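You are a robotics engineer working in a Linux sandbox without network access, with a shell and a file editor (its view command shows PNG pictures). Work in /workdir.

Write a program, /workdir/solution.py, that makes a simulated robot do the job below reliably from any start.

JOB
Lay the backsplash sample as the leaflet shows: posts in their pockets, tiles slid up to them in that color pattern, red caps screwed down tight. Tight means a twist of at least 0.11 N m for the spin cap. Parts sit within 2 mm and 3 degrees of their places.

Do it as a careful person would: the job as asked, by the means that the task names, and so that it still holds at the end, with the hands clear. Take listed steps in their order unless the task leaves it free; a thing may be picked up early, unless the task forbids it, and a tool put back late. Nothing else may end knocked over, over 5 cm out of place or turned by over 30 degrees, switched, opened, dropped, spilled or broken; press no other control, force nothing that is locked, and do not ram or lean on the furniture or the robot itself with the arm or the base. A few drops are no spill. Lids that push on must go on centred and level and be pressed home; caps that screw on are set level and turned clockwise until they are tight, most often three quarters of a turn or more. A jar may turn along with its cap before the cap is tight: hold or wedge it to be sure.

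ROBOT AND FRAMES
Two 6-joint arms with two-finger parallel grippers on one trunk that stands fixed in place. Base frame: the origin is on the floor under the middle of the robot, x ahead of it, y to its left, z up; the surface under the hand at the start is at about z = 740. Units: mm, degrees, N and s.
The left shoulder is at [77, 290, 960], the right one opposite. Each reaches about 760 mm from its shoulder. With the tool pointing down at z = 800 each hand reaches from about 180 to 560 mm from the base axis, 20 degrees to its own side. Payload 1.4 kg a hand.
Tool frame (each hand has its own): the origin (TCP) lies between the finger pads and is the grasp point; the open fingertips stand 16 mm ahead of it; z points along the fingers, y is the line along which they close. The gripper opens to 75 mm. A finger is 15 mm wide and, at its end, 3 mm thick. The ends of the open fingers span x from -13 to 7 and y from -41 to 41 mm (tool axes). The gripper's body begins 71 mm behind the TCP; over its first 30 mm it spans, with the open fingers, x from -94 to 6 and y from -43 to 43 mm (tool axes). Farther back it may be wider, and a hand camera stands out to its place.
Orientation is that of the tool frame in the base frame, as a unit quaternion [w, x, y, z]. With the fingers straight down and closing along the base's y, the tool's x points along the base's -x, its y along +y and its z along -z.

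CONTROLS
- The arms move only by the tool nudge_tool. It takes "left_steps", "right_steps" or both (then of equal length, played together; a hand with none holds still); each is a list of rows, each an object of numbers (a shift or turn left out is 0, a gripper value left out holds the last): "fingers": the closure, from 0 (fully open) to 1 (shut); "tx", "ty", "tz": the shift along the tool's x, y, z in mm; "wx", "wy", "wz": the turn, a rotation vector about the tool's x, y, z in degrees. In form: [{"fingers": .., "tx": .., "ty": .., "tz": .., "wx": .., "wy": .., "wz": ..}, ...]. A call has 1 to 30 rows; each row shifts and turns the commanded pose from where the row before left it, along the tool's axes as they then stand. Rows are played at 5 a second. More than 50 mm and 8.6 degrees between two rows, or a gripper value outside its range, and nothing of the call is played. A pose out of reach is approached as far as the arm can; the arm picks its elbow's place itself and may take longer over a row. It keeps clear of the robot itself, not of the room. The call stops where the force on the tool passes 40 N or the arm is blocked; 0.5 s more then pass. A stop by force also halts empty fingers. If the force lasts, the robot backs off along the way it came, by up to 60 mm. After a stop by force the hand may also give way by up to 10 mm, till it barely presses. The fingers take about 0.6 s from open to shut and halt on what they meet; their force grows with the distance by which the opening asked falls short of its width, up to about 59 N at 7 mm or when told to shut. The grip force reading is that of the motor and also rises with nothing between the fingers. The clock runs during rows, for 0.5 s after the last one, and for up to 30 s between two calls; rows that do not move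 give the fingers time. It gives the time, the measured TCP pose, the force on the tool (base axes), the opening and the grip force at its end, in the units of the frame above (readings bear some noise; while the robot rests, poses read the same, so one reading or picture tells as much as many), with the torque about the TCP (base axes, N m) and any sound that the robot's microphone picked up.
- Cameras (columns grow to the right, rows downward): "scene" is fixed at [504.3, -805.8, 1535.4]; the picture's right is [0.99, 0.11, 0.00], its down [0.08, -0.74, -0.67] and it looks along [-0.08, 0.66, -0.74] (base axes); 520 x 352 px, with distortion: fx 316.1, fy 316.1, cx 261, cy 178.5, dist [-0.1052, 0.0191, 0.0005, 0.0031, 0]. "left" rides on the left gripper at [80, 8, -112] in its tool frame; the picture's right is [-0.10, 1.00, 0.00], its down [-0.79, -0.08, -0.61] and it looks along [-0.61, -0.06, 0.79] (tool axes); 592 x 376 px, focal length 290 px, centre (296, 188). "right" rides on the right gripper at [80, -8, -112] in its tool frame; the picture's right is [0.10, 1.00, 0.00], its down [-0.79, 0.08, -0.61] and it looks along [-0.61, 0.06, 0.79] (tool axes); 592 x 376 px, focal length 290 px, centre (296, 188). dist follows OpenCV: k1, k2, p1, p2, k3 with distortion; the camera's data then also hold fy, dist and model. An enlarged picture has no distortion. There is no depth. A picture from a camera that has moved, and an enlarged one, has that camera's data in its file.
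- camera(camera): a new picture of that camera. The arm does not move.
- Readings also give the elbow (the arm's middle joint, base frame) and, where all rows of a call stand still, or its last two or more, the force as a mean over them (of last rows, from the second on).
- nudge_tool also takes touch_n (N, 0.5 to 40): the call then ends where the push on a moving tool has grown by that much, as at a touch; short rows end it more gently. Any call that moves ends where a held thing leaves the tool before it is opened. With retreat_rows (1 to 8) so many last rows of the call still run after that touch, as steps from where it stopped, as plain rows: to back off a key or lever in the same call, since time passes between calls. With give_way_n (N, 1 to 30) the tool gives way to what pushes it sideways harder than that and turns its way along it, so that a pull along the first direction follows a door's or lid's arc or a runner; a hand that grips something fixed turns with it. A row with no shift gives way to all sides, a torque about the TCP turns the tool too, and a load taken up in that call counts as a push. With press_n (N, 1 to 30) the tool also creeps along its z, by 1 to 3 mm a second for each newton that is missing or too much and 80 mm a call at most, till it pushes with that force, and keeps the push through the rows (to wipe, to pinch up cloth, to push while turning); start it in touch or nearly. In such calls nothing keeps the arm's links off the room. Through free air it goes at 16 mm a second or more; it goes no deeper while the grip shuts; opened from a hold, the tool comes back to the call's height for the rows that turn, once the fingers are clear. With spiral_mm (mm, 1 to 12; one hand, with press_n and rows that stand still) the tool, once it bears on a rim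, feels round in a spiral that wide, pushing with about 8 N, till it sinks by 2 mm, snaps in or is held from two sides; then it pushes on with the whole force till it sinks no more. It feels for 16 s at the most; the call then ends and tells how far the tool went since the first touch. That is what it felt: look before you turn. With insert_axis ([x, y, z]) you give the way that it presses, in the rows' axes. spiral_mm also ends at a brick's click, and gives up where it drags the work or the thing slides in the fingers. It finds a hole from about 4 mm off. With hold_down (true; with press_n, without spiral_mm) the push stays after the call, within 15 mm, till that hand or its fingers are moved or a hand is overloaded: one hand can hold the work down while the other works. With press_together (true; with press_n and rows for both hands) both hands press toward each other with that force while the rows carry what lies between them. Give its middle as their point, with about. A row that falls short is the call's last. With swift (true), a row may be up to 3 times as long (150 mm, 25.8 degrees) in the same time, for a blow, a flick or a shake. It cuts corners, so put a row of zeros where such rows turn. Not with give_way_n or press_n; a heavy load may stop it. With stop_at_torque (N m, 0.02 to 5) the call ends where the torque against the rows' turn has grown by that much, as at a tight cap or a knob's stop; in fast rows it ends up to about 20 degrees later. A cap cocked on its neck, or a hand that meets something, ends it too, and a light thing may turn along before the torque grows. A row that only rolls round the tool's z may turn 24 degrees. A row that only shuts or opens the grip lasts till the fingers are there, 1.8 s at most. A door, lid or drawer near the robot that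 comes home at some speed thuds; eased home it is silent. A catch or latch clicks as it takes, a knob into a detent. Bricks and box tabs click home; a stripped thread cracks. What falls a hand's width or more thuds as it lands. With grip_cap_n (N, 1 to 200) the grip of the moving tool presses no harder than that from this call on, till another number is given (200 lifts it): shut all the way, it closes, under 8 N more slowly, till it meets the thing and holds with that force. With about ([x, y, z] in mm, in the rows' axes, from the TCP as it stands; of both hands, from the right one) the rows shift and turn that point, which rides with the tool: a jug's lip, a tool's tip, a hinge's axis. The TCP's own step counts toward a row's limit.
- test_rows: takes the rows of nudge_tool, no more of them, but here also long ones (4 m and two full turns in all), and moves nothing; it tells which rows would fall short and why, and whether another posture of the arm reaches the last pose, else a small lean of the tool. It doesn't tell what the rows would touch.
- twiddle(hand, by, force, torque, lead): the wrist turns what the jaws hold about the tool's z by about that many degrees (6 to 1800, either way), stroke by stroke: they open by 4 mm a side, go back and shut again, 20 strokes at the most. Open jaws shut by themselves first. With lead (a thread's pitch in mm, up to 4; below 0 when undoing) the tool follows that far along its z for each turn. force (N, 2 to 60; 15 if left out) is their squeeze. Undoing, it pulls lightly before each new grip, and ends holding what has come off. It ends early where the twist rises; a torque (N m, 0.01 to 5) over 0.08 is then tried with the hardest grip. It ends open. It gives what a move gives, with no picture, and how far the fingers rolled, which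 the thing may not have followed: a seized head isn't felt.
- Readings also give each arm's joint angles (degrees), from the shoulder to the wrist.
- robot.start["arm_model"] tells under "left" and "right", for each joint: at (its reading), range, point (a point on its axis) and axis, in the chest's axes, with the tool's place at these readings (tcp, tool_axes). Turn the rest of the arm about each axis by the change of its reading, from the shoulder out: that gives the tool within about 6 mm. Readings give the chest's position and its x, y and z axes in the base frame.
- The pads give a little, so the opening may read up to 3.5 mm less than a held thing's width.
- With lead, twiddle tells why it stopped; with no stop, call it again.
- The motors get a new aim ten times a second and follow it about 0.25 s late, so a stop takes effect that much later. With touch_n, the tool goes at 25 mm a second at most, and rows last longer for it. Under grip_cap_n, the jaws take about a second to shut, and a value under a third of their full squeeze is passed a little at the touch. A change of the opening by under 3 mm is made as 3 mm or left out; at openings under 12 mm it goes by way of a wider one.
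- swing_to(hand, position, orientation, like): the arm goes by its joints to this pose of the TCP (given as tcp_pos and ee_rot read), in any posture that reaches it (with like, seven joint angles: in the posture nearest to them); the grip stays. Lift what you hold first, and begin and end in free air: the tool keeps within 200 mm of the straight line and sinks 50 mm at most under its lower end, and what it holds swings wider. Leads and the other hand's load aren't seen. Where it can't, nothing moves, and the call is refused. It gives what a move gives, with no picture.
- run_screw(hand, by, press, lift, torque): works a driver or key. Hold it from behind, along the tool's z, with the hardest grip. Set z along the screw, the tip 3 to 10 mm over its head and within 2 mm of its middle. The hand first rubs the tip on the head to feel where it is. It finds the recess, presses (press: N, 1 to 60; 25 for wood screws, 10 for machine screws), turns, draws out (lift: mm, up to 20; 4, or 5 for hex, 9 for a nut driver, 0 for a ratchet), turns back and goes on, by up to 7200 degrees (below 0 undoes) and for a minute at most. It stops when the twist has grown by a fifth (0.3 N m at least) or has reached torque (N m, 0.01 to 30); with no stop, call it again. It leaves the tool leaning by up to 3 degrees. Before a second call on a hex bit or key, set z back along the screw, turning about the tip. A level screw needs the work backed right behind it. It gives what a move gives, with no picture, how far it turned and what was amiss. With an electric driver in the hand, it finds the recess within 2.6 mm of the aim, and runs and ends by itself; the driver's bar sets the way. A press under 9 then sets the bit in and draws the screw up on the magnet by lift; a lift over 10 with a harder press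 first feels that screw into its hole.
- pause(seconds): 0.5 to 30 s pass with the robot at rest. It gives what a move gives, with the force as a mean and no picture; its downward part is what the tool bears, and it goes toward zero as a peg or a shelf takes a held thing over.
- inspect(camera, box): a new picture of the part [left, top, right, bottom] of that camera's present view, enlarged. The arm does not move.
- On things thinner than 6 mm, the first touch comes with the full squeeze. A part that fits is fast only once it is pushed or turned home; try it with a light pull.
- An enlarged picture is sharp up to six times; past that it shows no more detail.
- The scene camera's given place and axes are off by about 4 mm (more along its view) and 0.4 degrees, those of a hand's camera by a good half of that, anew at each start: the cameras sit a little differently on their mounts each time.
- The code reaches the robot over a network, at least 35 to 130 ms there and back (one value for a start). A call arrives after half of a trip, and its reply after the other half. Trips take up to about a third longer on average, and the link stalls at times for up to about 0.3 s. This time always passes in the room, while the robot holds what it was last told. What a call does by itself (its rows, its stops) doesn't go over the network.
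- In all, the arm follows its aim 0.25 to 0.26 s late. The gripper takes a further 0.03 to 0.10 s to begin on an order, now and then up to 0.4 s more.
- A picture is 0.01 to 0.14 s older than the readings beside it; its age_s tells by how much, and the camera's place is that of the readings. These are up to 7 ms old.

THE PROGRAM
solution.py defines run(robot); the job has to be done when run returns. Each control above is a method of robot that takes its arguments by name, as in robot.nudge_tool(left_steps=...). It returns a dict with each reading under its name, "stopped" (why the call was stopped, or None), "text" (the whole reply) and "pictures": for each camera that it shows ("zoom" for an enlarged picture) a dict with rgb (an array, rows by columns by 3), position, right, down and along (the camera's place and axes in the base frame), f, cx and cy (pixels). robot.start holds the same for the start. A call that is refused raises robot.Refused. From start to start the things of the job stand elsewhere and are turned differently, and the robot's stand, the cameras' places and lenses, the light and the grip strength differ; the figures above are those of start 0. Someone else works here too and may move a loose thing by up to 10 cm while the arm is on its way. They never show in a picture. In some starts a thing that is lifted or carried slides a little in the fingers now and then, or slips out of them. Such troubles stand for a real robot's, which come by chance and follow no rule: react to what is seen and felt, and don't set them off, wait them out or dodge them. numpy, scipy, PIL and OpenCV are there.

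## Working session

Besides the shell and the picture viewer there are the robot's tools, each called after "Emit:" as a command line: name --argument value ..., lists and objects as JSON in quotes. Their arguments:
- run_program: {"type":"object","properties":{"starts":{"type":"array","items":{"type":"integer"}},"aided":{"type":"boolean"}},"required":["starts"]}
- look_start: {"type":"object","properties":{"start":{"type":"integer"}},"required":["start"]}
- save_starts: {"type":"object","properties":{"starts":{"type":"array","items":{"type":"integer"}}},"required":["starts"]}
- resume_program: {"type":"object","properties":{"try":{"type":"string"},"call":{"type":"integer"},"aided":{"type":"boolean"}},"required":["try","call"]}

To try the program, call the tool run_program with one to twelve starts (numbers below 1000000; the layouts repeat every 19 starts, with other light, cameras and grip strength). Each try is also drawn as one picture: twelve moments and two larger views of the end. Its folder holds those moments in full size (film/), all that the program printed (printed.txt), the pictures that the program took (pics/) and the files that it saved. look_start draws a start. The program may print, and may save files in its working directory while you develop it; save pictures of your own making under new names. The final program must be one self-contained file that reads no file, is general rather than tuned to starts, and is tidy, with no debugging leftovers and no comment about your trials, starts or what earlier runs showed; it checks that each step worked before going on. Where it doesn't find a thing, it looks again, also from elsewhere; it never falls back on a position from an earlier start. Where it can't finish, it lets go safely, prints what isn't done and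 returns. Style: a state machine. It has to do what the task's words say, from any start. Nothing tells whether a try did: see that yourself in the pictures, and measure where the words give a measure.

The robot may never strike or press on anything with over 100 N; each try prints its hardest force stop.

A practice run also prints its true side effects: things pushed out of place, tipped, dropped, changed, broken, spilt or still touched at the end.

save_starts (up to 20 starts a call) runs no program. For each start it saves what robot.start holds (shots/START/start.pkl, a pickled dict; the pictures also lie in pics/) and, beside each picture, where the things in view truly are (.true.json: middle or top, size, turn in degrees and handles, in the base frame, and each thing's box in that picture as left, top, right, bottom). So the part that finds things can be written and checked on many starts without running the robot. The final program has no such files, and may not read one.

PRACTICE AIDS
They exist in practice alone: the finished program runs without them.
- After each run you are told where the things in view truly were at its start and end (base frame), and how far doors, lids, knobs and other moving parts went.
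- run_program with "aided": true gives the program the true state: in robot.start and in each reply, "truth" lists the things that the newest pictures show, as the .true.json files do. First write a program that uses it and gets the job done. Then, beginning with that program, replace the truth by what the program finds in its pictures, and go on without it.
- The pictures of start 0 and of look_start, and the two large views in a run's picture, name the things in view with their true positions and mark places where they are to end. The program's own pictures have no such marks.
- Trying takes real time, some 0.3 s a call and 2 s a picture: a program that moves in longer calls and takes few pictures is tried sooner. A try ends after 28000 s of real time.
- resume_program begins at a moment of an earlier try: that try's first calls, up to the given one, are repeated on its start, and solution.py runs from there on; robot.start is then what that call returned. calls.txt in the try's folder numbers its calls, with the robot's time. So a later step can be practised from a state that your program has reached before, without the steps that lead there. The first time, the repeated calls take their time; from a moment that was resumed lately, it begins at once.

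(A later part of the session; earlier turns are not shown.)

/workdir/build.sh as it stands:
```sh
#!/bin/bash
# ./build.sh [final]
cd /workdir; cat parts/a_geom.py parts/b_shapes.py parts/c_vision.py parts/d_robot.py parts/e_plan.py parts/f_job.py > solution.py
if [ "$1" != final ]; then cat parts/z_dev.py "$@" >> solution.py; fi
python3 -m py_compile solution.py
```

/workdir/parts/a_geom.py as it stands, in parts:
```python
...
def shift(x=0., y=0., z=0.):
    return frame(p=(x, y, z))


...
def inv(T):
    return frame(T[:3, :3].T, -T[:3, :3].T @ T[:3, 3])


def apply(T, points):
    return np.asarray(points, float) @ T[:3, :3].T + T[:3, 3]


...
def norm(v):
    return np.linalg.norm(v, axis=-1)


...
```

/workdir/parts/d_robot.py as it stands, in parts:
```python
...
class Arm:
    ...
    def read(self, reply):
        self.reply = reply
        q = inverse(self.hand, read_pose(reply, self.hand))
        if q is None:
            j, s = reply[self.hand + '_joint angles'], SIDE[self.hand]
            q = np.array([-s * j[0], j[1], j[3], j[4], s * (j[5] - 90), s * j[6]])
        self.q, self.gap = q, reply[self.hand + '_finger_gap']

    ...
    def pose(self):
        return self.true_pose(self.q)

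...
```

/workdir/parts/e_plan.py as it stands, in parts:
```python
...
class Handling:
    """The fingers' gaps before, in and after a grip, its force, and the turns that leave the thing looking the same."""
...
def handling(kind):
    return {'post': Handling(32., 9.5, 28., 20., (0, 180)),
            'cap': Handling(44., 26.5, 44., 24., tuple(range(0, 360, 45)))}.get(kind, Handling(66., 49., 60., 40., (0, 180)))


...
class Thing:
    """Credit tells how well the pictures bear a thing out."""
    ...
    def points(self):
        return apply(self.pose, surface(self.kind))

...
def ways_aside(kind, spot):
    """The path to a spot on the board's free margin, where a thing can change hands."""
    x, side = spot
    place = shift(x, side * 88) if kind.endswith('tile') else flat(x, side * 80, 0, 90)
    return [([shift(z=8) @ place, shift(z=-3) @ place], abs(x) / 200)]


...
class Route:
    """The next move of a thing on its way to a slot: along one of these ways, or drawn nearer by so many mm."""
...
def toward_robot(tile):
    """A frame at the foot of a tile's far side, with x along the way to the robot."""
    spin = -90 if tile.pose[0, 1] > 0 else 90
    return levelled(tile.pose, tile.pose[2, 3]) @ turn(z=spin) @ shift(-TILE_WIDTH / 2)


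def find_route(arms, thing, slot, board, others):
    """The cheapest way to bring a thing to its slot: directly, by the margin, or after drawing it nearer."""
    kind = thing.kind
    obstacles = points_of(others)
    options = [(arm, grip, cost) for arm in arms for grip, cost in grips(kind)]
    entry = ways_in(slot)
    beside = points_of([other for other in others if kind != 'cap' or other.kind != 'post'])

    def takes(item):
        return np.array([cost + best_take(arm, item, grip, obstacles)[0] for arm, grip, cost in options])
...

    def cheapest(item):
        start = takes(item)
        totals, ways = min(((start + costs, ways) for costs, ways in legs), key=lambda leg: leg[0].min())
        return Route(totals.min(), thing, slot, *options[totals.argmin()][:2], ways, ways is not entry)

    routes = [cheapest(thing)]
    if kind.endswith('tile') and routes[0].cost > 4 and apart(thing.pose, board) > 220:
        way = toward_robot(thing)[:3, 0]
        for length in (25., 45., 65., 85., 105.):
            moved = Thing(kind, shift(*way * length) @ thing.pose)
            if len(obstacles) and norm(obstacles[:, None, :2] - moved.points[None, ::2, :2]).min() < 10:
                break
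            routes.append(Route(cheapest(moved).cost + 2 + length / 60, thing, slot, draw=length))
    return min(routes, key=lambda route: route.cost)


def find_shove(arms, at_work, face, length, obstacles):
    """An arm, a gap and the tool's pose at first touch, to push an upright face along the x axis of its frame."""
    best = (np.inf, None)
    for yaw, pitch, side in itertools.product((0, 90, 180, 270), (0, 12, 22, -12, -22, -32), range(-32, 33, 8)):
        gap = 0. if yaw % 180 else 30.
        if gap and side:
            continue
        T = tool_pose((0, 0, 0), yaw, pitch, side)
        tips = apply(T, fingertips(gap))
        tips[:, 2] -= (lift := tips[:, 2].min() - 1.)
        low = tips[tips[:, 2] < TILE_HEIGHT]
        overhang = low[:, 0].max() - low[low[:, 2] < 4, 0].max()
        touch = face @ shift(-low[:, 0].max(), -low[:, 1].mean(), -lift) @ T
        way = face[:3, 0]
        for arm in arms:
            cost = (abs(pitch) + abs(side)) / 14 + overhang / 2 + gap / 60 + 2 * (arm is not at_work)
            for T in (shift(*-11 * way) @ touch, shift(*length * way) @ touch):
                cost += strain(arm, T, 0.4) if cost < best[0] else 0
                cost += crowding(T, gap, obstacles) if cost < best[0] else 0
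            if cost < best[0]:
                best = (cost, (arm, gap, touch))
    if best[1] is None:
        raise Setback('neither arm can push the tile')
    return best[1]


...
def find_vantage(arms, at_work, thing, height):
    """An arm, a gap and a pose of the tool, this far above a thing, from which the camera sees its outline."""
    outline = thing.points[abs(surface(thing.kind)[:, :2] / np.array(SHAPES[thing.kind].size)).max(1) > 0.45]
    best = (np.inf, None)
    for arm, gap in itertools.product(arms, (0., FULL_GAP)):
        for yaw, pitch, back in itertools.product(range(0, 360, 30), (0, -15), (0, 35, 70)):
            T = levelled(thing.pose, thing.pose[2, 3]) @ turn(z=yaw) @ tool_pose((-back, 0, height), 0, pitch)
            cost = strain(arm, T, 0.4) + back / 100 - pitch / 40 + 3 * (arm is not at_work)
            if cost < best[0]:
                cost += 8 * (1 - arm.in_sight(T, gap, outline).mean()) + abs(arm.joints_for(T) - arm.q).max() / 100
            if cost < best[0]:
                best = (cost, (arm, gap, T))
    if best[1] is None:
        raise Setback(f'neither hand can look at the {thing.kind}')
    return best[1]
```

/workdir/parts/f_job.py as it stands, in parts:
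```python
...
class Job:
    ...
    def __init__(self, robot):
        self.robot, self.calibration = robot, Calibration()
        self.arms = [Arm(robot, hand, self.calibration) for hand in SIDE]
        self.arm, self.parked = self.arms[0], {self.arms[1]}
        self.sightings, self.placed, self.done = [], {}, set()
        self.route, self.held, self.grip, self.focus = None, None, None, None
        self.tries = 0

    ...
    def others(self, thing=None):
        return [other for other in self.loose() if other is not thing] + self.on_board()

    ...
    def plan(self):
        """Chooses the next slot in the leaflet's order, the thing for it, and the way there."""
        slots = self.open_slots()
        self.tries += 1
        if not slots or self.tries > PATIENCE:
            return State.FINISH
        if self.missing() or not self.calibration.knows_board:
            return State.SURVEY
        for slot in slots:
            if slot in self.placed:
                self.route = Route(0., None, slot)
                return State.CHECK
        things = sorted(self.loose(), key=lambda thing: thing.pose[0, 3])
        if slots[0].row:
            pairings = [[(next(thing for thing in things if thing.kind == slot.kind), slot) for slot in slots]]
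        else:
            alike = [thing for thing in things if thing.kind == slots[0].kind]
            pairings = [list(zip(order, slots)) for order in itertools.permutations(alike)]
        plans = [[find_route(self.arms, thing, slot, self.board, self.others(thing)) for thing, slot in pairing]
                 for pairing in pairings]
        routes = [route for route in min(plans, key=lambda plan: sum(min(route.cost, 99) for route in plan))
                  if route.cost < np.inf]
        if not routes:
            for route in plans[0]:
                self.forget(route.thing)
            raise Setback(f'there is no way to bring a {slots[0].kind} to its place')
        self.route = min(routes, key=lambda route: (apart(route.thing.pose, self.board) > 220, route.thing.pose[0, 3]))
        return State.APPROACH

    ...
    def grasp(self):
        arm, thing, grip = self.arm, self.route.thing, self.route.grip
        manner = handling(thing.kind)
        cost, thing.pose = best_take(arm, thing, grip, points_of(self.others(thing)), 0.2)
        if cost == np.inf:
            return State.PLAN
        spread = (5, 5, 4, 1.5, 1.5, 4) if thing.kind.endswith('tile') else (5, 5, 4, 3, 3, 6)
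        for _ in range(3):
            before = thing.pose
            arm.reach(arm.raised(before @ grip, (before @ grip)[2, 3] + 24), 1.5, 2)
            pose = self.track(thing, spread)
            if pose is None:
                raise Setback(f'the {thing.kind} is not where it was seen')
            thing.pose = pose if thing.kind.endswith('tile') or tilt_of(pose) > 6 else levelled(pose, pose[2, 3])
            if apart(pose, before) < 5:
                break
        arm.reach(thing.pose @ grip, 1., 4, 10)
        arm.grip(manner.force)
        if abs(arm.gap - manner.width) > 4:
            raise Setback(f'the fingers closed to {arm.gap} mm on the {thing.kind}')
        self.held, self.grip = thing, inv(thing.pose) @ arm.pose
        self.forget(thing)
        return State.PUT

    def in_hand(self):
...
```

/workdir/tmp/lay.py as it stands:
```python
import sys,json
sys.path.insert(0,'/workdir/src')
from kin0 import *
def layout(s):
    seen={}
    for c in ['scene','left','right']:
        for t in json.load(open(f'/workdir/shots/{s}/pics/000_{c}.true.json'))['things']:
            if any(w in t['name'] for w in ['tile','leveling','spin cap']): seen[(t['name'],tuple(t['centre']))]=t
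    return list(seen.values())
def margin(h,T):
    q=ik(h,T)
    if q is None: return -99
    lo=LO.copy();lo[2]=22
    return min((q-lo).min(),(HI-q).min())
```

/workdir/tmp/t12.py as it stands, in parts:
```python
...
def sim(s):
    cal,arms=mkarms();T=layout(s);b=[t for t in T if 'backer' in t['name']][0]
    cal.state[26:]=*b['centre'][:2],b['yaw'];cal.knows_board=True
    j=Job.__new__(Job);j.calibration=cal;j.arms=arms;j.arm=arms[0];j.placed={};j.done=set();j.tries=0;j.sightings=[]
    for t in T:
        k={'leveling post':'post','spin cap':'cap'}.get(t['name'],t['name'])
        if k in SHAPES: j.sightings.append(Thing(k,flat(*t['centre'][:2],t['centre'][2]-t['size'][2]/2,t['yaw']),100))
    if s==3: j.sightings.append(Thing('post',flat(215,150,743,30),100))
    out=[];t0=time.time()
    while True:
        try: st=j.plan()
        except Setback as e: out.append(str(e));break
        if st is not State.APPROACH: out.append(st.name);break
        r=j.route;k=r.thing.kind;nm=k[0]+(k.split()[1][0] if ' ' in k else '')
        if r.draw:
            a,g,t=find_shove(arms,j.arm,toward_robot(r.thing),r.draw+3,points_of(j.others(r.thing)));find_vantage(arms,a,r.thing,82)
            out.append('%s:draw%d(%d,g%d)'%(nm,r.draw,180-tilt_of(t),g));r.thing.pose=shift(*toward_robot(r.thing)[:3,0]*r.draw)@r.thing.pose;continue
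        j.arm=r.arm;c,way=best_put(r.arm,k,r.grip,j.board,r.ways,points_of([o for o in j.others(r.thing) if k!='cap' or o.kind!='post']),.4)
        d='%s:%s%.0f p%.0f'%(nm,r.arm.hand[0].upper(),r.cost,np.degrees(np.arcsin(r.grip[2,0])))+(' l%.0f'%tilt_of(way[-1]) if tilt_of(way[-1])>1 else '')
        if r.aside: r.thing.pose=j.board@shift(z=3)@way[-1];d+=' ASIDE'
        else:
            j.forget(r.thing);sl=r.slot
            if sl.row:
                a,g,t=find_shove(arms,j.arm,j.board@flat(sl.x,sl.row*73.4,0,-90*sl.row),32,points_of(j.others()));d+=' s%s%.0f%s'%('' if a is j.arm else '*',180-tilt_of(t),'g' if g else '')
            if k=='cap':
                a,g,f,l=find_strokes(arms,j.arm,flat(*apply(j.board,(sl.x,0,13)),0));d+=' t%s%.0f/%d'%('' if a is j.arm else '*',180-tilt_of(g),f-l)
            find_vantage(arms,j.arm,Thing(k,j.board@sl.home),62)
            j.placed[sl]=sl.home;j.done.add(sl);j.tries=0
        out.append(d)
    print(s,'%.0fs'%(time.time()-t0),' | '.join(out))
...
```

```bash
cd /workdir && python3 - <<'EOF'
p='parts/e_plan.py';s=open(p).read()
s=s.replace("Handling(66., 49., 60., 40., (0, 180))","Handling(62., 49., 59., 40., (0, 180))")
s=s.replace("shift(x, side * 88) if","shift(x, side * 90) if")
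s=s.replace("itertools.product(range(0, 360, 30), (0, -15), (0, 35, 70))","itertools.product(range(0, 360, 30), (0, -15), (0, 35, 70, 110, 160))")
s=s.replace("        if gap and side:\n","        if (gap and side) or np.hypot(pitch, side) > 33:\n")
open(p,'w').write(s)
EOF
cd tmp; python3 t12.py
```

```text
0 4s p:L0 p0 | p:R0 p0 | gl:L1 p0 s0g | wl:L6 p0 ASIDE | wl:R1 p0 s0 | bh:R0 p0 s0 | wh:R0 p0 s0 | gl:R0 p0 s0 | c:R0 p0 t0/180 | c:L0 p0 t0/180 | FINISH
1 4s p:L0 p0 | p:R0 p0 | gl:L1 p-10 s16 | wl:L6 p0 ASIDE | wl:R1 p0 s0 | bh:R0 p0 s0 | wh:R0 p0 s0 | gl:R1 p-18 s0 | c:L0 p0 t0/180 | c:R0 p0 t0/180 | FINISH
2 7s p:L0 p0 | p:R0 p0 | gl:L2 p-10 s20 | wl:draw65(24,g0) | wl:L1 p0 s0 | bh:R6 p0 ASIDE | bh:L1 p0 s0 | wh:R1 p0 s16 | gl:draw45(24,g0) | gl:R2 p9 s24 | c:L0 p0 t0/180 | c:R0 p0 t0/180 | FINISH
3 3s p:R0 p0 | p:R0 p0 | gl:L2 p-18 s*0 | wl:L1 p0 s0 | bh:R0 p0 s0 | wh:R0 p0 s0 | gl:R0 p0 s0 | c:L0 p0 t0/180 | c:R0 p0 t0/180 | FINISH
4 8s p:L2 p-25 | p:R0 p0 | gl:L8 p-18 l9 s32 | wl:draw65(24,g0) | wl:L12 p0 ASIDE | wl:R7 p0 l9 s24 | bh:R0 p0 s0 | wh:R1 p-18 s16 | gl:draw65(24,g0) | gl:R0 p0 s0 | c:R1 p0 t10/180 | c:L2 p-25 t*25/120 | FINISH
5 3s p:R0 p0 | p:L2 p-18 | gl:R4 p-18 s0 | wl:L1 p-10 s16 | bh:R0 p0 s0 | wh:R0 p0 s0 | gl:R0 p0 s0 | c:R1 p0 t0/180 | c:R0 p0 t0/180 | FINISH
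6 3s p:L0 p0 | p:R0 p0 | gl:L1 p0 s0 | wl:L2 p-10 s*0 | bh:R0 p0 s0 | wh:R1 p-10 s12 | gl:R0 p0 s0 | c:L0 p0 t0/180 | c:R0 p0 t0/180 | FINISH
7 7s p:R0 p0 | p:L6 p0 ASIDE | p:R0 p0 | gl:L8 p0 ASIDE | gl:R2 p-18 s33 | wl:L8 p-10 ASIDE | wl:R1 p0 s8 | bh:R0 p0 s0 | wh:R1 p-10 s8 | gl:R3 p24 s0 | c:R1 p0 t10/180 | c:L6 p0 ASIDE | c:R0 p0 t0/180 | FINISH
8 7s p:R0 p0 | p:L1 p0 | gl:L6 p0 ASIDE | gl:R1 p0 s0 | wl:draw45(24,g0) | wl:L1 p-10 s16 | bh:R2 p9 s20 | wh:R2 p9 s8 | gl:draw105(32,g0) | gl:R1 p-10 s8 | c:L2 p-18 t10/180 | c:R0 p0 t0/180 | FINISH
9 9s p:L2 p-18 | p:R2 p-18 | gl:L4 p24 s32 | wl:draw65(24,g0) | wl:L14 p0 ASIDE | wl:R9 p-10 l12 s32 | bh:R0 p0 s0 | wh:R7 p-10 ASIDE | wh:L1 p-10 s0 | gl:draw25(32,g0) | gl:R4 p24 s16 | c:L2 p-18 t25/120 | c:R2 p-18 t25/120 | FINISHTraceback (most recent call last):
  File "/workdir/tmp/t12.py", line 41, in <module>
    for s in map(int,sys.argv[1:]) if len(sys.argv)>1 else range(19): sim(s)
                                                                      ~~~^^^
  File "/workdir/tmp/t12.py", line 33, in sim
    a,g,t=find_shove(arms,j.arm,j.board@flat(sl.x,sl.row*73.4,0,-90*sl.row),32,points_of(j.others()));d+=' s%s%.0f%s'%('' if a is j.arm else '*',180-tilt_of(t),'g' if g else '')
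          ~~~~~~~~~~^^^^^^^^^^^^^^^^^^^^^^^^^^^^^^^^^^^^^^^^^^^^^^^^^^^^^^^^^^^^^^^^^^^^^^^^^^^^^^^^^
  File "<string>", line 281, in find_shove
off.Setback: neither arm can push the tile
```

```bash
cd /workdir && python3 - <<'EOF'
p='parts/e_plan.py';s=open(p).read()
s=s.replace("np.hypot(pitch, side) > 33","np.hypot(pitch, side) > 43").replace("range(-32, 33, 8)","range(-40, 41, 8)")
open(p,'w').write(s)
EOF
cd tmp; python3 t12.py 10 11 12 13 14 15 16 17 18; cd ..; ./build.sh
```

```text
10 10s p:R0 p0 | p:L8 p0 ASIDE | p:R2 p-18 | gl:L9 p-18 ASIDE | gl:R1 p0 s0 | wl:draw85(32,g0) | wl:L4 p-18 s20 | bh:R12 p17 l9 s39 | wh:R4 p0 l3 s16 | gl:draw65(32,g0) | gl:R6 p24 l3 s32 | c:R1 p0 t10/180 | c:L8 p0 ASIDE | c:R2 p-25 t25/120 | FINISH
11 4s p:R0 p0 | p:R0 p0 | gl:R2 p-18 s0 | wl:draw85(0,g0) | wl:R3 p-18 s0 | bh:R0 p0 s0 | wh:R0 p0 s0 | gl:R1 p-18 s0 | c:R0 p0 t0/180 | c:R2 p-25 t0/180 | FINISH
12 3s p:L0 p0 | p:R0 p0 | gl:L1 p0 s0 | wl:L2 p-18 s*0 | bh:R0 p0 s0 | wh:R0 p0 s0 | gl:R0 p0 s0 | c:L0 p0 t0/180 | c:R0 p0 t0/180 | FINISH
13 5s p:R2 p-18 | p:R2 p-18 | gl:draw65(7,g0) | gl:R2 p-18 s8 | wl:draw105(24,g0) | wl:R4 p-18 s0 | bh:R0 p0 s0 | wh:R0 p0 s0 | gl:R2 p-18 s0 | c:R0 p0 t0/180 | c:R0 p0 t0/180 | FINISH
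14 3s p:R0 p0 | p:L0 p0 | gl:L1 p0 s16 | wl:L1 p0 s0 | bh:R1 p-18 s*0 | wh:R0 p0 s0 | gl:R0 p0 s0 | c:L0 p0 t0/180 | c:R0 p0 t0/180 | FINISH
15 6s p:R0 p0 | p:L2 p-18 | gl:L1 p-10 s8 | wl:L6 p-18 l3 s34 | bh:R1 p-18 s22 | wh:R1 p-10 s0 | gl:draw85(32,g0) | gl:R0 p0 s0 | c:R2 p-18 t10/180 | c:R0 p0 t0/180 | FINISH
16 6s p:L0 p0 | p:R1 p0 | gl:L1 p0 s0 | wl:draw45(16,g0) | wl:L2 p-18 s27 | bh:R1 p-18 s14 | wh:R1 p-10 s0 | gl:draw105(32,g0) | gl:R0 p0 s0 | c:R2 p-18 t10/180 | c:L0 p0 t0/180 | FINISH
17 8s p:R0 p0 | p:L2 p-25 | gl:L11 p17 l12 s34 | wl:draw65(24,g0) | wl:L8 p0 ASIDE | wl:R3 p-18 s20 | bh:R0 p0 s0 | wh:R6 p-18 l6 s*8 | gl:draw65(24,g0) | gl:R1 p0 s8 | c:L2 p-25 t25/60 | c:R1 p0 t10/180 | FINISH
18 7s p:R0 p0 | p:R0 p0 | gl:L6 p0 ASIDE | gl:R1 p0 s0 | wl:draw65(24,g0) | wl:L1 p-10 s8 | bh:R4 p-18 s33 | wh:R0 p0 s0 | gl:draw65(24,g0) | gl:R0 p0 s8 | c:R0 p0 t0/180 | c:L2 p-18 t*10/180 | FINISH
```

```bash
cd /workdir && python3 - <<'EOF'
p='parts/e_plan.py';s=open(p).read()
s=s.replace('''def find_route(arms, thing, slot, board, others):
    """The cheapest way to bring a thing to its slot: directly, by the margin, or after drawing it nearer."""''','''def find_route(arms, thing, slot, board, others, vacated):
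    """The cheapest way to bring a thing to its slot: directly, by the margin, or after drawing it nearer.

    A tile is only drawn as far as other tiles have lain, which shows that the rails go on.
    """''')
s=s.replace('''        way = toward_robot(thing)[:3, 0]
        for length in (25., 45., 65., 85., 105.):
            moved = Thing(kind, shift(*way * length) @ thing.pose)
            if len(obstacles) and norm(obstacles[:, None, :2] - moved.points[None, ::2, :2]).min() < 10:
                break
            routes.append(Route(cheapest(moved).cost + 2 + length / 60, thing, slot, draw=length))
''','''        face = toward_robot(thing)
        rails = max([x for x, y, _ in apply(inv(face), np.reshape(vacated, (-1, 3))) if abs(y) < 35 and x < 220] + [25.])
        for length in np.arange(15., min(rails, 110), 15.):
            moved = Thing(kind, shift(*face[:3, 0] * length) @ thing.pose)
            if len(obstacles) and norm(obstacles[:, None, :2] - moved.points[None, ::2, :2]).min() < 10:
                break
            routes.append(Route(cheapest(moved).cost + 3 + length / 40, thing, slot, draw=length))
''')
open(p,'w').write(s)
p='parts/f_job.py';s=open(p).read()
s=s.replace("self.sightings, self.placed, self.done = [], {}, set()","self.sightings, self.vacated, self.placed, self.done = [], [], {}, set()")
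s=s.replace("find_route(self.arms, thing, slot, self.board, self.others(thing)) for thing, slot in pairing]\n                 for","find_route(self.arms, thing, slot, self.board, self.others(thing), self.vacated)\n                  for thing, slot in pairing] for")
s=s.replace('''        self.held, self.grip = thing, inv(thing.pose) @ arm.pose
''','''        self.held, self.grip = thing, inv(thing.pose) @ arm.pose
        if thing.kind.endswith('tile'):
            self.vacated.append(thing.pose[:3, 3])
''')
open(p,'w').write(s)
p='tmp/t12.py';s=open(p).read()
s=s.replace("j.sightings=[]","j.sightings=[];j.vacated=[]").replace("        j.arm=r.arm;c,way","        j.vacated+=[r.thing.pose[:3,3]]*k.endswith('tile');j.arm=r.arm;c,way")
open(p,'w').write(s)
EOF
cd tmp; python3 t12.py 8 10 11 13 16; cd ..; ./build.sh
```

```text
8 7s p:R0 p0 | p:L1 p0 | gl:L6 p0 ASIDE | gl:R1 p0 s0 | wl:draw45(24,g0) | wl:L1 p-10 s16 | bh:R2 p9 s20 | wh:R2 p9 s8 | gl:draw105(40,g0) | gl:R1 p-10 s8 | c:L2 p-18 t10/180 | c:R0 p0 t0/180 | FINISH
10 10s p:R0 p0 | p:L8 p0 ASIDE | p:R2 p-18 | gl:L9 p-18 ASIDE | gl:R1 p0 s0 | wl:draw90(32,g0) | wl:L4 p-18 s20 | bh:R12 p17 l9 s39 | wh:R4 p0 l3 s16 | gl:draw60(32,g0) | gl:R6 p24 l3 s32 | c:R1 p0 t10/180 | c:L8 p0 ASIDE | c:R2 p-25 t25/120 | FINISH
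11 4s p:R0 p0 | p:R0 p0 | gl:R2 p-18 s0 | wl:L7 p-10 ASIDE | wl:R1 p0 s0 | bh:R0 p0 s0 | wh:R0 p0 s0 | gl:R1 p-18 s0 | c:R0 p0 t0/180 | c:R2 p-25 t0/180 | FINISH
13 5s p:R2 p-18 | p:R2 p-18 | gl:L7 p-10 ASIDE | gl:R1 p0 s8 | wl:L9 p-18 ASIDE | wl:R1 p0 s0 | bh:R0 p0 s0 | wh:R0 p0 s0 | gl:R2 p-18 s0 | c:R0 p0 t0/180 | c:R0 p0 t0/180 | FINISH
16 6s p:L0 p0 | p:R1 p0 | gl:L1 p0 s0 | wl:draw30(16,g0) | wl:L2 p-18 s27 | bh:R1 p-18 s14 | wh:R1 p-10 s0 | gl:draw75(32,g0) | gl:R1 p-10 s0 | c:R2 p-18 t10/180 | c:L0 p0 t0/180 | FINISH
```

Emit:
run_program --starts '[0,6,12,2]'

```text
start 0: the program ran to its end; ended at 596 s after 491 calls; force stops 0; side effects: none; picture: runs/015_start0/film.png
truly, at the start (base frame, mm): tile backer board middle [382.0, -107.0, 749.0], turned -65.0 degrees; green long tile middle [537.0, -436.0, 758.0], turned -94.0 degrees; white long tile middle [542.0, 253.0, 758.0], turned -80.0 degrees; green long tile middle [463.0, 240.0, 758.0], turned -80.0 degrees; white half tile middle [457.0, -431.0, 758.0], turned -94.0 degrees; blue half tile middle [377.0, -426.0, 758.0], turned -94.0 degrees; leveling post middle [307.0, 166.0, 764.0], turned 167.0 degrees; leveling post middle [393.0, -529.0, 761.0], turned 178.0 degrees; spin cap middle [365.0, 300.0, 760.0], turned 40.0 degrees; spin cap middle [281.0, -377.0, 760.0], turned 157.0 degrees; right tile board middle [422.0, -429.0, 747.0], turned -94.0 degrees; left tile board middle [429.0, 234.0, 747.0], turned -80.0 degrees
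truly, at the end (base frame, mm): tile backer board middle [382.0, -107.0, 749.0], turned -65.0 degrees; green long tile middle [537.0, -436.0, 758.0], turned -94.0 degrees; white long tile middle [438.0, -166.0, 758.0], turned -65.0 degrees; green long tile middle [373.0, -28.0, 758.0], turned -65.0 degrees; white half tile middle [310.0, -14.0, 758.0], turned 115.0 degrees; blue half tile middle [407.0, -222.0, 758.0], turned -65.0 degrees; leveling post middle [350.0, -38.0, 768.0], turned 115.0 degrees; leveling post middle [414.0, -176.0, 768.0], turned 115.0 degrees; spin cap middle [365.0, 300.0, 760.0], turned 40.0 degrees; spin cap middle [281.0, -377.0, 760.0], turned 157.0 degrees; right tile board middle [422.0, -429.0, 747.0], turned -94.0 degrees; left tile board middle [429.0, 234.0, 747.0], turned -80.0 degrees; cold handle middle [494.0, 700.0, 787.0], turned -90.0 degrees; tile leaflet middle [802.0, -103.0, 873.0], turned -73.0 degrees; bearing ring middle [590.0, 700.0, 760.0], turned -90.0 degrees
[47] The left post does not sit as it should.
[127] The right post does not sit as it should.
[351] The front left white half tile does not sit as it should.
[406] Setback in GRASP: the fingers closed to 0.0 mm on the green long tile.
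[418] Setback in GRASP: the fingers closed to 0.0 mm on the green long tile.
[430] Setback in GRASP: the fingers closed to 0.0 mm on the green long tile.
[442] Setback in GRASP: the fingers closed to 0.0 mm on the green long tile.
[454] Setback in GRASP: the fingers closed to 0.0 mm on the green long tile.
[466] Setback in GRASP: the fingers closed to 0.0 mm on the green long tile.
[478] Setback in GRASP: the fingers closed to 0.9 mm on the green long tile.
[490] Setback in GRASP: the fingers closed to 0.3 mm on the green long tile.
[491] Not done: front middle green long tile, left cap, right cap.

start 6: the program ran to its end; ended at 832 s after 567 calls; force stops 0; side effects: none; picture: runs/015_start6/film.png
truly, at the start (base frame, mm): tile backer board middle [377.0, -16.0, 749.0], turned -106.0 degrees; green long tile middle [515.0, -352.0, 758.0], turned -94.0 degrees; white long tile middle [529.0, 348.0, 758.0], turned -85.0 degrees; green long tile middle [449.0, 340.0, 758.0], turned -85.0 degrees; white half tile middle [436.0, -346.0, 758.0], turned -94.0 degrees; blue half tile middle [356.0, -340.0, 758.0], turned -94.0 degrees; leveling post middle [351.0, 361.0, 764.0], turned 141.0 degrees; leveling post middle [443.0, -424.0, 764.0], turned 76.0 degrees; spin cap middle [376.0, 261.0, 760.0], turned 67.0 degrees; spin cap middle [456.0, -267.0, 760.0], turned 111.0 degrees; right tile board middle [401.0, -344.0, 747.0], turned -94.0 degrees; left tile board middle [414.0, 337.0, 747.0], turned -85.0 degrees
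truly, at the end (base frame, mm): tile backer board middle [377.0, -16.0, 749.0], turned -106.0 degrees; green long tile middle [351.0, -9.0, 758.0], turned 75.0 degrees; white long tile middle [382.0, -97.0, 758.0], turned -106.0 degrees; green long tile middle [424.0, 50.0, 758.0], turned 74.0 degrees; white half tile middle [382.0, 102.0, 758.0], turned 74.0 degrees; blue half tile middle [321.0, -119.0, 758.0], turned -105.0 degrees; leveling post middle [398.0, 58.0, 768.0], turned 73.0 degrees; leveling post middle [356.0, -90.0, 768.0], turned -107.0 degrees; spin cap middle [398.0, 58.0, 776.0], turned -112.0 degrees; spin cap middle [356.0, -90.0, 776.0], turned 37.0 degrees; right tile board middle [401.0, -344.0, 747.0], turned -94.0 degrees; left tile board middle [414.0, 337.0, 747.0], turned -85.0 degrees; cold handle middle [494.0, 800.0, 787.0], turned -90.0 degrees
[567] The sample is laid and both caps are tight.

start 12: the program ran to its end; ended at 1470 s after 990 calls; force stops 0; side effects: none; picture: runs/015_start12/film.png
truly, at the start (base frame, mm): tile backer board middle [363.0, -48.0, 749.0], turned -99.0 degrees; green long tile middle [474.0, -441.0, 758.0], turned -76.0 degrees; white long tile middle [459.0, 294.0, 758.0], turned -85.0 degrees; green long tile middle [379.0, 287.0, 758.0], turned -85.0 degrees; white half tile middle [396.0, -460.0, 758.0], turned -76.0 degrees; blue half tile middle [318.0, -480.0, 758.0], turned -76.0 degrees; leveling post middle [270.0, 337.0, 764.0], turned -16.0 degrees; leveling post middle [327.0, -377.0, 762.0], turned 157.0 degrees; spin cap middle [237.0, 257.0, 760.0], turned -79.0 degrees; spin cap middle [239.0, -483.0, 760.0], turned 157.0 degrees; left tile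 board middle [344.0, 284.0, 747.0], turned -85.0 degrees; right tile board middle [362.0, -469.0, 747.0], turned -76.0 degrees; teal crew t-shirt middle [672.0, 363.0, 784.0], its own corners (two of the hem, then the upper outer ends) [[578.0, 355.0, 743.0], [682.0, 382.0, 742.0], [591.0, 234.0, 752.0], [603.0, 423.0, 741.0]], the middle of its top edge [782.0, 331.0, 744.0], 12% lying open
truly, at the end (base frame, mm): tile backer board middle [363.0, -47.0, 749.0], turned -100.0 degrees; green long tile middle [337.0, -43.0, 758.0], turned 81.0 degrees; white long tile middle [376.0, -127.0, 758.0], turned -99.0 degrees; green long tile middle [402.0, 23.0, 758.0], turned -100.0 degrees; white half tile middle [356.0, 70.0, 758.0], turned 80.0 degrees; blue half tile middle [317.0, -156.0, 758.0], turned 82.0 degrees; leveling post middle [376.0, 28.0, 768.0], turned -102.0 degrees; spin cap middle [376.0, 28.0, 776.0], turned 79.0 degrees; spin cap middle [350.0, -123.0, 776.0], turned 44.0 degrees; right tile board middle [362.0, -469.0, 747.0], turned -76.0 degrees; left tile board middle [344.0, 284.0, 747.0], turned -85.0 degrees; cold handle middle [444.0, 750.0, 787.0], turned -90.0 degrees; bearing ring middle [540.0, 750.0, 760.0], turned -90.0 degrees; teal crew t-shirt middle [672.0, 363.0, 784.0], its own corners (two of the hem, then the upper outer ends) [[578.0, 355.0, 743.0], [682.0, 382.0, 742.0], [591.0, 234.0, 752.0], [603.0, 423.0, 741.0]], the middle of its top edge [782.0, 331.0, 744.0], 12% lying open
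[73] The right post does not sit as it should.
[358] Setback in GRASP: the cap is not where it was seen.
[364] No cap is where it was seen.
[482] Setback in SCREW: the cap is not down tight.
[602] Setback in SCREW: the cap is not down tight.
[720] Setback in SCREW: the cap is not down tight.
[832] Setback in SCREW: the right arm was stopped: stopped in row 4 (right hand): the held thing left the tool; the commanded pose is now the measured one.
[867] Setback in SCREW: the right arm was stopped: stopped in row 4 (right hand): the held thing left the tool; the commanded pose is now the measured one.
[990] The sample is laid and both caps are tight.

start 2: the program ran to its end; ended at 917 s after 656 calls; force stops 0; side effects: none; picture: runs/015_start2/film.png
truly, at the start (base frame, mm): tile backer board middle [453.0, -5.0, 749.0], turned 103.0 degrees; green long tile middle [603.0, -351.0, 758.0], turned -97.0 degrees; white long tile middle [614.0, 301.0, 758.0], turned -93.0 degrees; green long tile middle [534.0, 305.0, 758.0], turned -93.0 degrees; white half tile middle [523.0, -341.0, 758.0], turned -97.0 degrees; blue half tile middle [444.0, -331.0, 758.0], turned -97.0 degrees; leveling post middle [408.0, 380.0, 764.0], turned 75.0 degrees; leveling post middle [501.0, -436.0, 762.0], turned -123.0 degrees; spin cap middle [337.0, 265.0, 758.0], turned -20.0 degrees; spin cap middle [376.0, -283.0, 760.0], turned -97.0 degrees; right tile board middle [489.0, -337.0, 747.0], turned -97.0 degrees; left tile board middle [499.0, 306.0, 747.0], turned -93.0 degrees
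truly, at the end (base frame, mm): tile backer board middle [453.0, -5.0, 749.0], turned 103.0 degrees; green long tile middle [479.0, 0.0, 758.0], turned -77.0 degrees; white long tile middle [410.0, 64.0, 758.0], turned -77.0 degrees; green long tile middle [444.0, -85.0, 758.0], turned 102.0 degrees; white half tile middle [504.0, -112.0, 758.0], turned 102.0 degrees; blue half tile middle [454.0, 113.0, 758.0], turned -76.0 degrees; leveling post middle [436.0, 70.0, 768.0], turned -79.0 degrees; leveling post middle [470.0, -80.0, 768.0], turned -80.0 degrees; spin cap middle [436.0, 70.0, 776.0], turned 142.0 degrees; spin cap middle [470.0, -80.0, 776.0], turned -103.0 degrees; right tile board middle [488.0, -337.0, 747.0], turned -97.0 degrees; left tile board middle [499.0, 306.0, 747.0], turned -93.0 degrees
[399] The front middle green long tile does not sit as it should.
[656] The sample is laid and both caps are tight.
```

```bash
cd /workdir; head -75 runs/015_start0/log.txt | cut -c1-330
```

```text
[0 0s] SURVEY left
[3 3s] !! camera {'taken': ''} None
[5 6s] !! camera {'taken': ''} None
[7 9s] !! camera {'taken': ''} None
[11 15s] !! camera {'taken': ''} None
[13 18s] !! camera {'taken': ''} None
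[15 21s] !! camera {'taken': ''} None
[15 21s] board [374.5 -99.8] -64.38 [('blue ha', 375, -416, 748, 581), ('post', 294, 173, 751, 513), ('green l', 529, -423, 755, 390), ('white l', 530, 261, 754, 384), ('green l', 450, 245, 755, 369), ('white h', 454, -423, 750, 234), ('post', 390, -515, 745, 205), ('cap', 278, -369, 739, 162), ('cap', 354, 310, 741, 82)] rest [
[15 21s] route left post from [294.6 173.1 751.2] cost 0.00 left grip [-3.  0. 31.] pitch 0 
[15 21s] APPROACH right
[18 30s] !! camera {'taken': ''} None
[18 30s] GRASP left
[21 33s] !! inspect {'3.97 times; it has an f, cx and cy of its own': ''} None
[21 33s]  track post [ 1.7 -0.8 -1.  -1.7  2.5 -0.5] s1.00 l106
[25 40s] PUT left
[27 43s] !! inspect {'3.45 times; it has an f, cx and cy of its own': ''} None
[27 43s]  track post [-1.7  0.5 -0.8  0.7 -1.4  0. ] s0.97 l102
[28 43s] !! camera {'taken': ''} None
[28 43s]  board [0.3 0.  0.3 0.1 0.1 0.1] s0.97 l376
[30 44s] !! inspect {'3.48 times; it has an f, cx and cy of its own': ''} None
[30 44s]  track post [ 0.2  0.   0.5  0.7 -1.9  0.2] s1.00 l105
[31 44s] !! camera {'taken': ''} None
[31 44s]  board [0.2 0.6 0.4 0.1 0.1 0.1] s0.98 l376
[36 48s] !! inspect {'3.55 times; it has an f, cx and cy of its own': ''} None
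[36 48s]  track post [ 0.   0.   0.3  0.  -0.6  0. ] s1.00 l105
[37 48s] !! camera {'taken': ''} None
[37 48s]  board [-0.2  0.8  0.2 -0.   0.1  0.1] s0.99 l368
[44 58s] CHECK left
[46 60s] !! camera {'taken': ''} None
[46 60s]  board [-0.2  0.1 -0.3  0.   0.1  0. ] s0.85 l464
[47 60s] !! inspect {'4.04 times; it has an f, cx and cy of its own': ''} None
[47 60s]  track post [  3.9  -0.1   4.8  -0.2 -12.6   0.3] s1.00 l138
[47 60s]  MEASURE left post [  3.9  -0.1   4.8  -0.2 -12.6   0.3]
[47 60s] >> The left post does not sit as it should.
[47 60s] route left post from [342.7 -34.9 755.3] cost 0.00 left grip [-3.  0. 31.] pitch 0 
[47 60s] APPROACH left
[49 63s] !! camera {'taken': ''} None
[49 63s] GRASP left
[52 66s] !! inspect {'3.92 times; it has an f, cx and cy of its own': ''} None
[52 66s]  track post [0.6 0.6 0.3 0.2 1.  0.1] s1.00 l120
[57 73s] PUT left
[59 76s] !! inspect {'3.44 times; it has an f, cx and cy of its own': ''} None
[59 76s]  track post [-1.5 -0.2 -0.3 -0.3 -0.6 -0.8] s0.92 l99
[60 76s] !! camera {'taken': ''} None
[60 76s]  board [ 0.2 -1.1 -0.2  0.   0.1 -0.1] s0.98 l420
[65 80s] !! inspect {'3.44 times; it has an f, cx and cy of its own': ''} None
[65 80s]  track post [ 0.9  0.1  0.2 -2.9 -2.4  0.4] s0.92 l98
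[66 80s] !! camera {'taken': ''} None
[66 80s]  board [0.2 0.5 0.  0.1 0.  0.1] s0.98 l372
[69 82s] !! inspect {'3.48 times; it has an f, cx and cy of its own': ''} None
[69 82s]  track post [ 0.  -0.1  0.2  3.4  3.  -0.4] s1.00 l106
[70 82s] !! camera {'taken': ''} None
[70 82s]  board [ 0.3 -0.7  0.2 -0.1  0.  -0. ] s0.97 l440
[75 87s] !! inspect {'3.42 times; it has an f, cx and cy of its own': ''} None
[75 87s]  track post [ 0.   0.1 -0.  -0.3 -0.3 -0. ] s1.00 l106
[76 87s] !! camera {'taken': ''} None
[76 87s]  board [-0.1  0.5  0.5  0.1 -0.1 -0. ] s0.99 l352
[80 90s] !! inspect {'3.45 times; it has an f, cx and cy of its own': ''} None
[80 90s]  track post [-0.  -0.   0.   0.3  0.1  0.1] s1.00 l106
[81 90s] !! camera {'taken': ''} None
[81 90s]  board [ 0.3  0.   1.1  0.1 -0.   0. ] s0.98 l392
[88 100s] CHECK left
[90 101s] !! camera {'taken': ''} None
[90 101s]  board [-0.8  0.6 -0.9 -0.1  0.3  0.1] s0.90 l500
[91 101s] !! inspect {'4.14 times; it has an f, cx and cy of its own': ''} None
[91 101s]  track post [ 0.5 -0.6 -0.2  0.1 -0.5  0. ] s1.00 l128
[91 101s]  MEASURE left post [ 0.5 -0.6 -0.2  0.1 -0.5  0. ]
[91 101s] >> The left post is in place.
[91 101s] route right post from [ 390.2 -515.2  745.2] cost 0.00 right grip [-3.  0. 31.] pitch 0 
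[91 101s] APPROACH left
[94 110s] !! camera {'taken': ''} None
[94 110s] GRASP right
[96 112s] !! inspect {'4.11 times; it has an f, cx and cy of its own': ''} None
[96 112s]  track post [ 1.6 -0.6 -1.1  0.  -0.2  0.4] s1.00 l120
[98 116s] PUT right
```

```bash
cd /workdir && awk -F'[][ ]' '$2>=335 && $2<=420' runs/015_start0/log.txt | cut -c1-200; grep -h MEASURE runs/015_start{6,12,2}/log.txt | cut -c1-100
```

```text
[335 381s] CHECK right
[337 383s] !! camera {'taken': ''} None
[337 383s]  board [ 0.7  0.7  0.9 -0.2  0.9 -0.1] s1.00 l272
[338 383s] !! inspect {'2.57 times; it has an f, cx and cy of its own': ''} None
[338 383s]  track white h [-0.6 -0.1 -0.7  0.2 -1.2  0.2] s0.99 l219
[338 383s]  MEASURE front left white half tile [ -0.6 -22.1  -0.7   0.2  -1.2   0.2]
[338 383s] SLIDE right
[338 383s]  shove right 0.00 tilt 0.00
[340 385s] !! camera {'taken': ''} None
[340 385s]  board [ 0.   0.4  1.6 -0.2  0.4 -0.1] s0.98 l208
[348 398s] CHECK right
[350 399s] !! camera {'taken': ''} None
[350 399s]  board [ 1.5  0.7  1.2 -0.1  0.6 -0.2] s0.95 l232
[351 399s] !! inspect {'2.79 times; it has an f, cx and cy of its own': ''} None
[351 399s]  track white h None s0.65 l126
[351 399s]  MEASURE front left white half tile None
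[351 399s] >> The front left white half tile does not sit as it should.
[351 399s] SURVEY right
[355 411s] !! camera {'taken': ''} None
[355 411s] board [ 375.4 -100. ] -64.08 [('green l', 533, -425, 754, 993), ('cap', 349, 306, 744, 242), ('white h', 279, -21, 751, 240), ('cap', 276, -371, 745, 225)] rest []
[355 411s] route front left white half tile from [279.9 -21.  751.8] cost 0.00 left grip [-0.8  0.  17.7] pitch 0 
[355 411s] APPROACH left
[357 415s] !! camera {'taken': ''} None
[357 415s] GRASP left
[360 418s] !! inspect {'2.36 times; it has an f, cx and cy of its own': ''} None
[360 418s]  track white h [-0.6 -0.5 -0.2 -0.2 -0.4  0.1] s1.00 l228
[364 423s] PUT left
[366 426s] !! inspect {'2.14 times; it has an f, cx and cy of its own': ''} None
[366 426s]  track white h [-1.2  0.   0.5 -1.  -2.4 -0.3] s0.85 l135
[367 426s] !! camera {'taken': ''} None
[367 426s]  board [ 0.4 -1.2 -0.1 -0.6  0.2  0. ] s0.98 l252
[372 430s] !! inspect {'2.08 times; it has an f, cx and cy of its own': ''} None
[372 430s]  track white h [-0.1  0.3  0.1  1.3  0.2  0.6] s0.98 l153
[373 430s] !! camera {'taken': ''} None
[373 430s]  board [-0.2 -0.4  0.8 -0.   0.   0. ] s1.00 l212
[379 438s] CHECK left
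[381 440s] !! camera {'taken': ''} None
[381 440s]  board [ 0.2  0.5  0.9  0.1 -0.2  0.1] s0.97 l240
[382 440s] !! inspect {'2.50 times; it has an f, cx and cy of its own': ''} None
[382 440s]  track white h [ 0.1 -0.3  0.1 -0.5  1.   0. ] s1.00 l207
[382 440s]  MEASURE front left white half tile [  0.1 -22.3   0.1  -0.5   1.    0. ]
[382 440s] SLIDE left
[382 440s]  shove left 0.00 tilt 0.00
[384 443s] !! camera {'taken': ''} None
[384 443s]  board [ 0.7 -1.4  0.8  0.  -0.2  0. ] s1.00 l144
[392 453s] CHECK left
[394 455s] !! camera {'taken': ''} None
[394 455s]  board [-0.6  0.1  0.3  0.  -0.  -0.1] s0.92 l244
[395 455s] !! inspect {'2.51 times; it has an f, cx and cy of its own': ''} None
[395 455s]  track white h [-0.5  0.6  0.   0.5  0.7 -0. ] s1.00 l186
[395 455s]  MEASURE front left white half tile [-0.5  0.6  0.   0.5  0.7 -0. ]
[395 455s] >> The front left white half tile is in place.
[395 455s] route front middle green long tile from [ 533.4 -425.5  754.1] cost 0.00 right grip [-10.8   0.   17.7] pitch 0 
[395 455s] APPROACH left
[398 464s] !! camera {'taken': ''} None
[398 464s] GRASP right
[401 467s] !! inspect {'1.52 times; it has an f, cx and cy of its own': ''} None
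[401 467s]  track green l [ 0.4  0.5 -1.1 -0.3  0.3 -0. ] s0.95 l366
[406 476s] >> Setback in GRASP: the fingers closed to 0.0 mm on the green long tile.
[406 476s] RECOVER right
[408 479s] route front middle green long tile from [ 532.9 -425.6  751. ] cost 0.01 right grip [-10.8   0.   17.7] pitch 0 
[408 479s] APPROACH right
[410 481s] !! camera {'taken': ''} None
[410 481s] GRASP right
[413 484s] !! inspect {'1.51 times; it has an f, cx and cy of its own': ''} None
[413 484s]  track green l [-0.2  0.1 -1.2 -0.3  0.5  0.1] s0.93 l360
[418 492s] >> Setback in GRASP: the fingers closed to 0.0 mm on the green long tile.
[418 492s] RECOVER right
[420 496s] route front middle green long tile from [ 533.1 -425.6  751.5] cost 0.05 right grip [-10.8   0.   17.7] pitch 0 
[420 496s] APPROACH right
[61 75s]  MEASURE left post [-0.7  0.4  0.  -0.   0.4 -0.1]
[89 120s]  MEASURE right post [-0.5 -0.5 -0.1 -0.5 -0.3 -0.1]
[121 166s]  MEASURE rear left green long tile [ 0.  20.3  0.3 -0.2  0.4 -0.3]
[134 182s]  MEASURE rear left green long tile [ 0.3 -0.1 -0.3 -0.3  0.2  0. ]
[178 226s]  MEASURE rear right white long tile [ 0.2 23.9 -0.1 -0.2  0.5 -0.3]
[191 250s]  MEASURE rear right white long tile [-0.4  0.3 -0.8 -0.7 -0.3 -0. ]
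[216 279s]  MEASURE front right blue half tile [ -0.9 -22.8  -1.3   0.6  -1.2   0.2]
[229 294s]  MEASURE front right blue half tile [-0.4  0.6 -0.7  0.4 -1.7  0.1]
[265 343s]  MEASURE front left white half tile [  0.1 -20.4   0.   -0.2  -1.4  -0.3]
[277 357s]  MEASURE front left white half tile [-0.   0.7  0.4 -0.3 -1.6  0.3]
[319 412s]  MEASURE front middle green long tile [  1.3 -22.8  -0.2   2.3   0.6  -0.1]
[332 427s]  MEASURE front middle green long tile [ 0.2  1.5  0.1 -0.2  0.6 -0.5]
[342 438s]  MEASURE front middle green long tile [ 0.4  1.1  0.5 -0.1  0.3 -0.3]
[382 488s]  MEASURE left cap [-1.4  0.  10.2 -0.4 -1.1 -0.6]
[459 639s]  MEASURE left cap [-0.8  0.6  1.5  2.1  1.2 -0.1]
[488 674s]  MEASURE right cap [ 0.8 -1.2 10.5  0.4  0.1 -0.8]
[565 824s]  MEASURE right cap [-0.2 -0.8  0.9 -1.6  2.   0.2]
[44 62s]  MEASURE left post [-0.4 -0.5 -0.1  0.2  0.7 -0.3]
[73 102s]  MEASURE right post [-1.3  2.7  4.6 -0.1  0.1  0.8]
[99 131s]  MEASURE right post [-0.4 -0.5 -0.1 -0.2  0.2  0.1]
[134 174s]  MEASURE rear left green long tile [ 0.2 23.3  0.2 -0.1  0.3  0. ]
[145 187s]  MEASURE rear left green long tile [ 0.  -0.4 -0.2 -0.   0.1  0. ]
[195 237s]  MEASURE rear right white long tile [ 0.8 20.  -1.4 -0.5 -0.1 -0.2]
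[208 260s]  MEASURE rear right white long tile [-0.8 -0.2 -0.5 -0.1 -0.1  0. ]
[241 302s]  MEASURE front right blue half tile [ -0.3 -23.8  -0.6   0.1  -1.3   0.8]
[254 316s]  MEASURE front right blue half tile [ 0.8  0.9 -0.3  0.6 -1.9 -0.3]
[295 365s]  MEASURE front left white half tile [ -0.2 -22.5  -0.9  -0.9  -1.2   0.5]
[307 380s]  MEASURE front left white half tile [-0.6  0.4 -1.4 -1.2 -0.9  0.3]
[340 422s]  MEASURE front middle green long tile [  0.9 -21.9   0.5   2.   -0.   -0. ]
[353 437s]  MEASURE front middle green long tile [ 0.4  0.6  1.1  0.1 -0.2  0.1]
[409 503s]  MEASURE right cap [-0.2  0.1 10.9  2.  -1.5  0.4]
[482 648s]  MEASURE right cap [ 0.8  0.1  2.  -0.8  1.2 -0.5]
[489 655s]  MEASURE right cap [ 0.8  0.   2.1 -0.7  1.1 -0.6]
[602 837s]  MEASURE right cap [-0.3 -0.3  1.6 -2.2  2.5  0.3]
[607 842s]  MEASURE right cap [-0.2 -0.3  2.1 -2.3  2.6  0.7]
[720 1024s]  MEASURE right cap [-0.4 -0.3  2.  -2.4  2.6  0.5]
[725 1028s]  MEASURE right cap [-0.3 -0.4  2.  -2.3  2.6  0.5]
[838 1205s]  MEASURE right cap [ 0.2 -0.   2.3  1.9 -1.4  0.2]
[873 1261s]  MEASURE right cap [ 0.1 -0.   1.5  0.9  0.8 -0.5]
[885 1276s]  MEASURE right cap [-0.3 -0.5  1.7 -2.2  2.7  0.7]
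[912 1318s]  MEASURE left cap [ 0.  -0.1  9.8 -0.4 -2.6  0.8]
[989 1466s]  MEASURE left cap [-0.5  0.6  1.1  2.4  1.3 -0.3]
[47 64s]  MEASURE right post [-1.   0.5 -0.3  0.   0.1 -0.1]
[76 103s]  MEASURE left post [ 0.   0.3 -0.1  0.1 -0.1 -0.1]
[129 164s]  MEASURE rear left green long tile [ 0.3 23.3 -0.1  0.  -0.4 -0.1]
[142 179s]  MEASURE rear left green long tile [ 0.2 -0.6 -0.5  0.1 -0.1  0. ]
[177 225s]  MEASURE rear right white long tile [-0.7 22.4  0.1 -0.1 -0.3 -0.2]
[189 238s]  MEASURE rear right white long tile [-0.3  0.2 -1.  -0.6 -0.3 -0. ]
[279 344s]  MEASURE front right blue half tile [ -1.  -22.3  -1.9   0.2  -0.8  -0.5]
[292 358s]  MEASURE front right blue half tile [ 0.   0.5 -1.1  1.  -1.6 -0.3]
[334 409s]  MEASURE front left white half tile [ -0.2 -21.2  -0.6  -0.2  -1.6  -0.3]
[347 428s]  MEASURE front left white half tile [-0.2  0.8  0.1 -0.4  1.3 -0.1]
[399 494s]  MEASURE front middle green long tile [ -3.2 -22.1   1.8   0.5   2.1   0.1]
[440 537s]  MEASURE front middle green long tile [  0.5 -21.7   1.1   1.3  -0.3  -1.1]
[452 550s]  MEASURE front middle green long tile [-0.3  0.5  0.5 -0.1 -0.3 -0. ]
[479 588s]  MEASURE right cap [-0.3 -0.7 10.7  0.5  0.4 -0.5]
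[549 729s]  MEASURE right cap [ 0.1 -1.1  1.1 -2.4 -1.7 -0.2]
[574 762s]  MEASURE left cap [ 0.8 -0.3  9.7  0.5 -2.7  0.5]
[655 910s]  MEASURE left cap [ 1.2 -0.   0.9  0.6 -3.   0. ]
```

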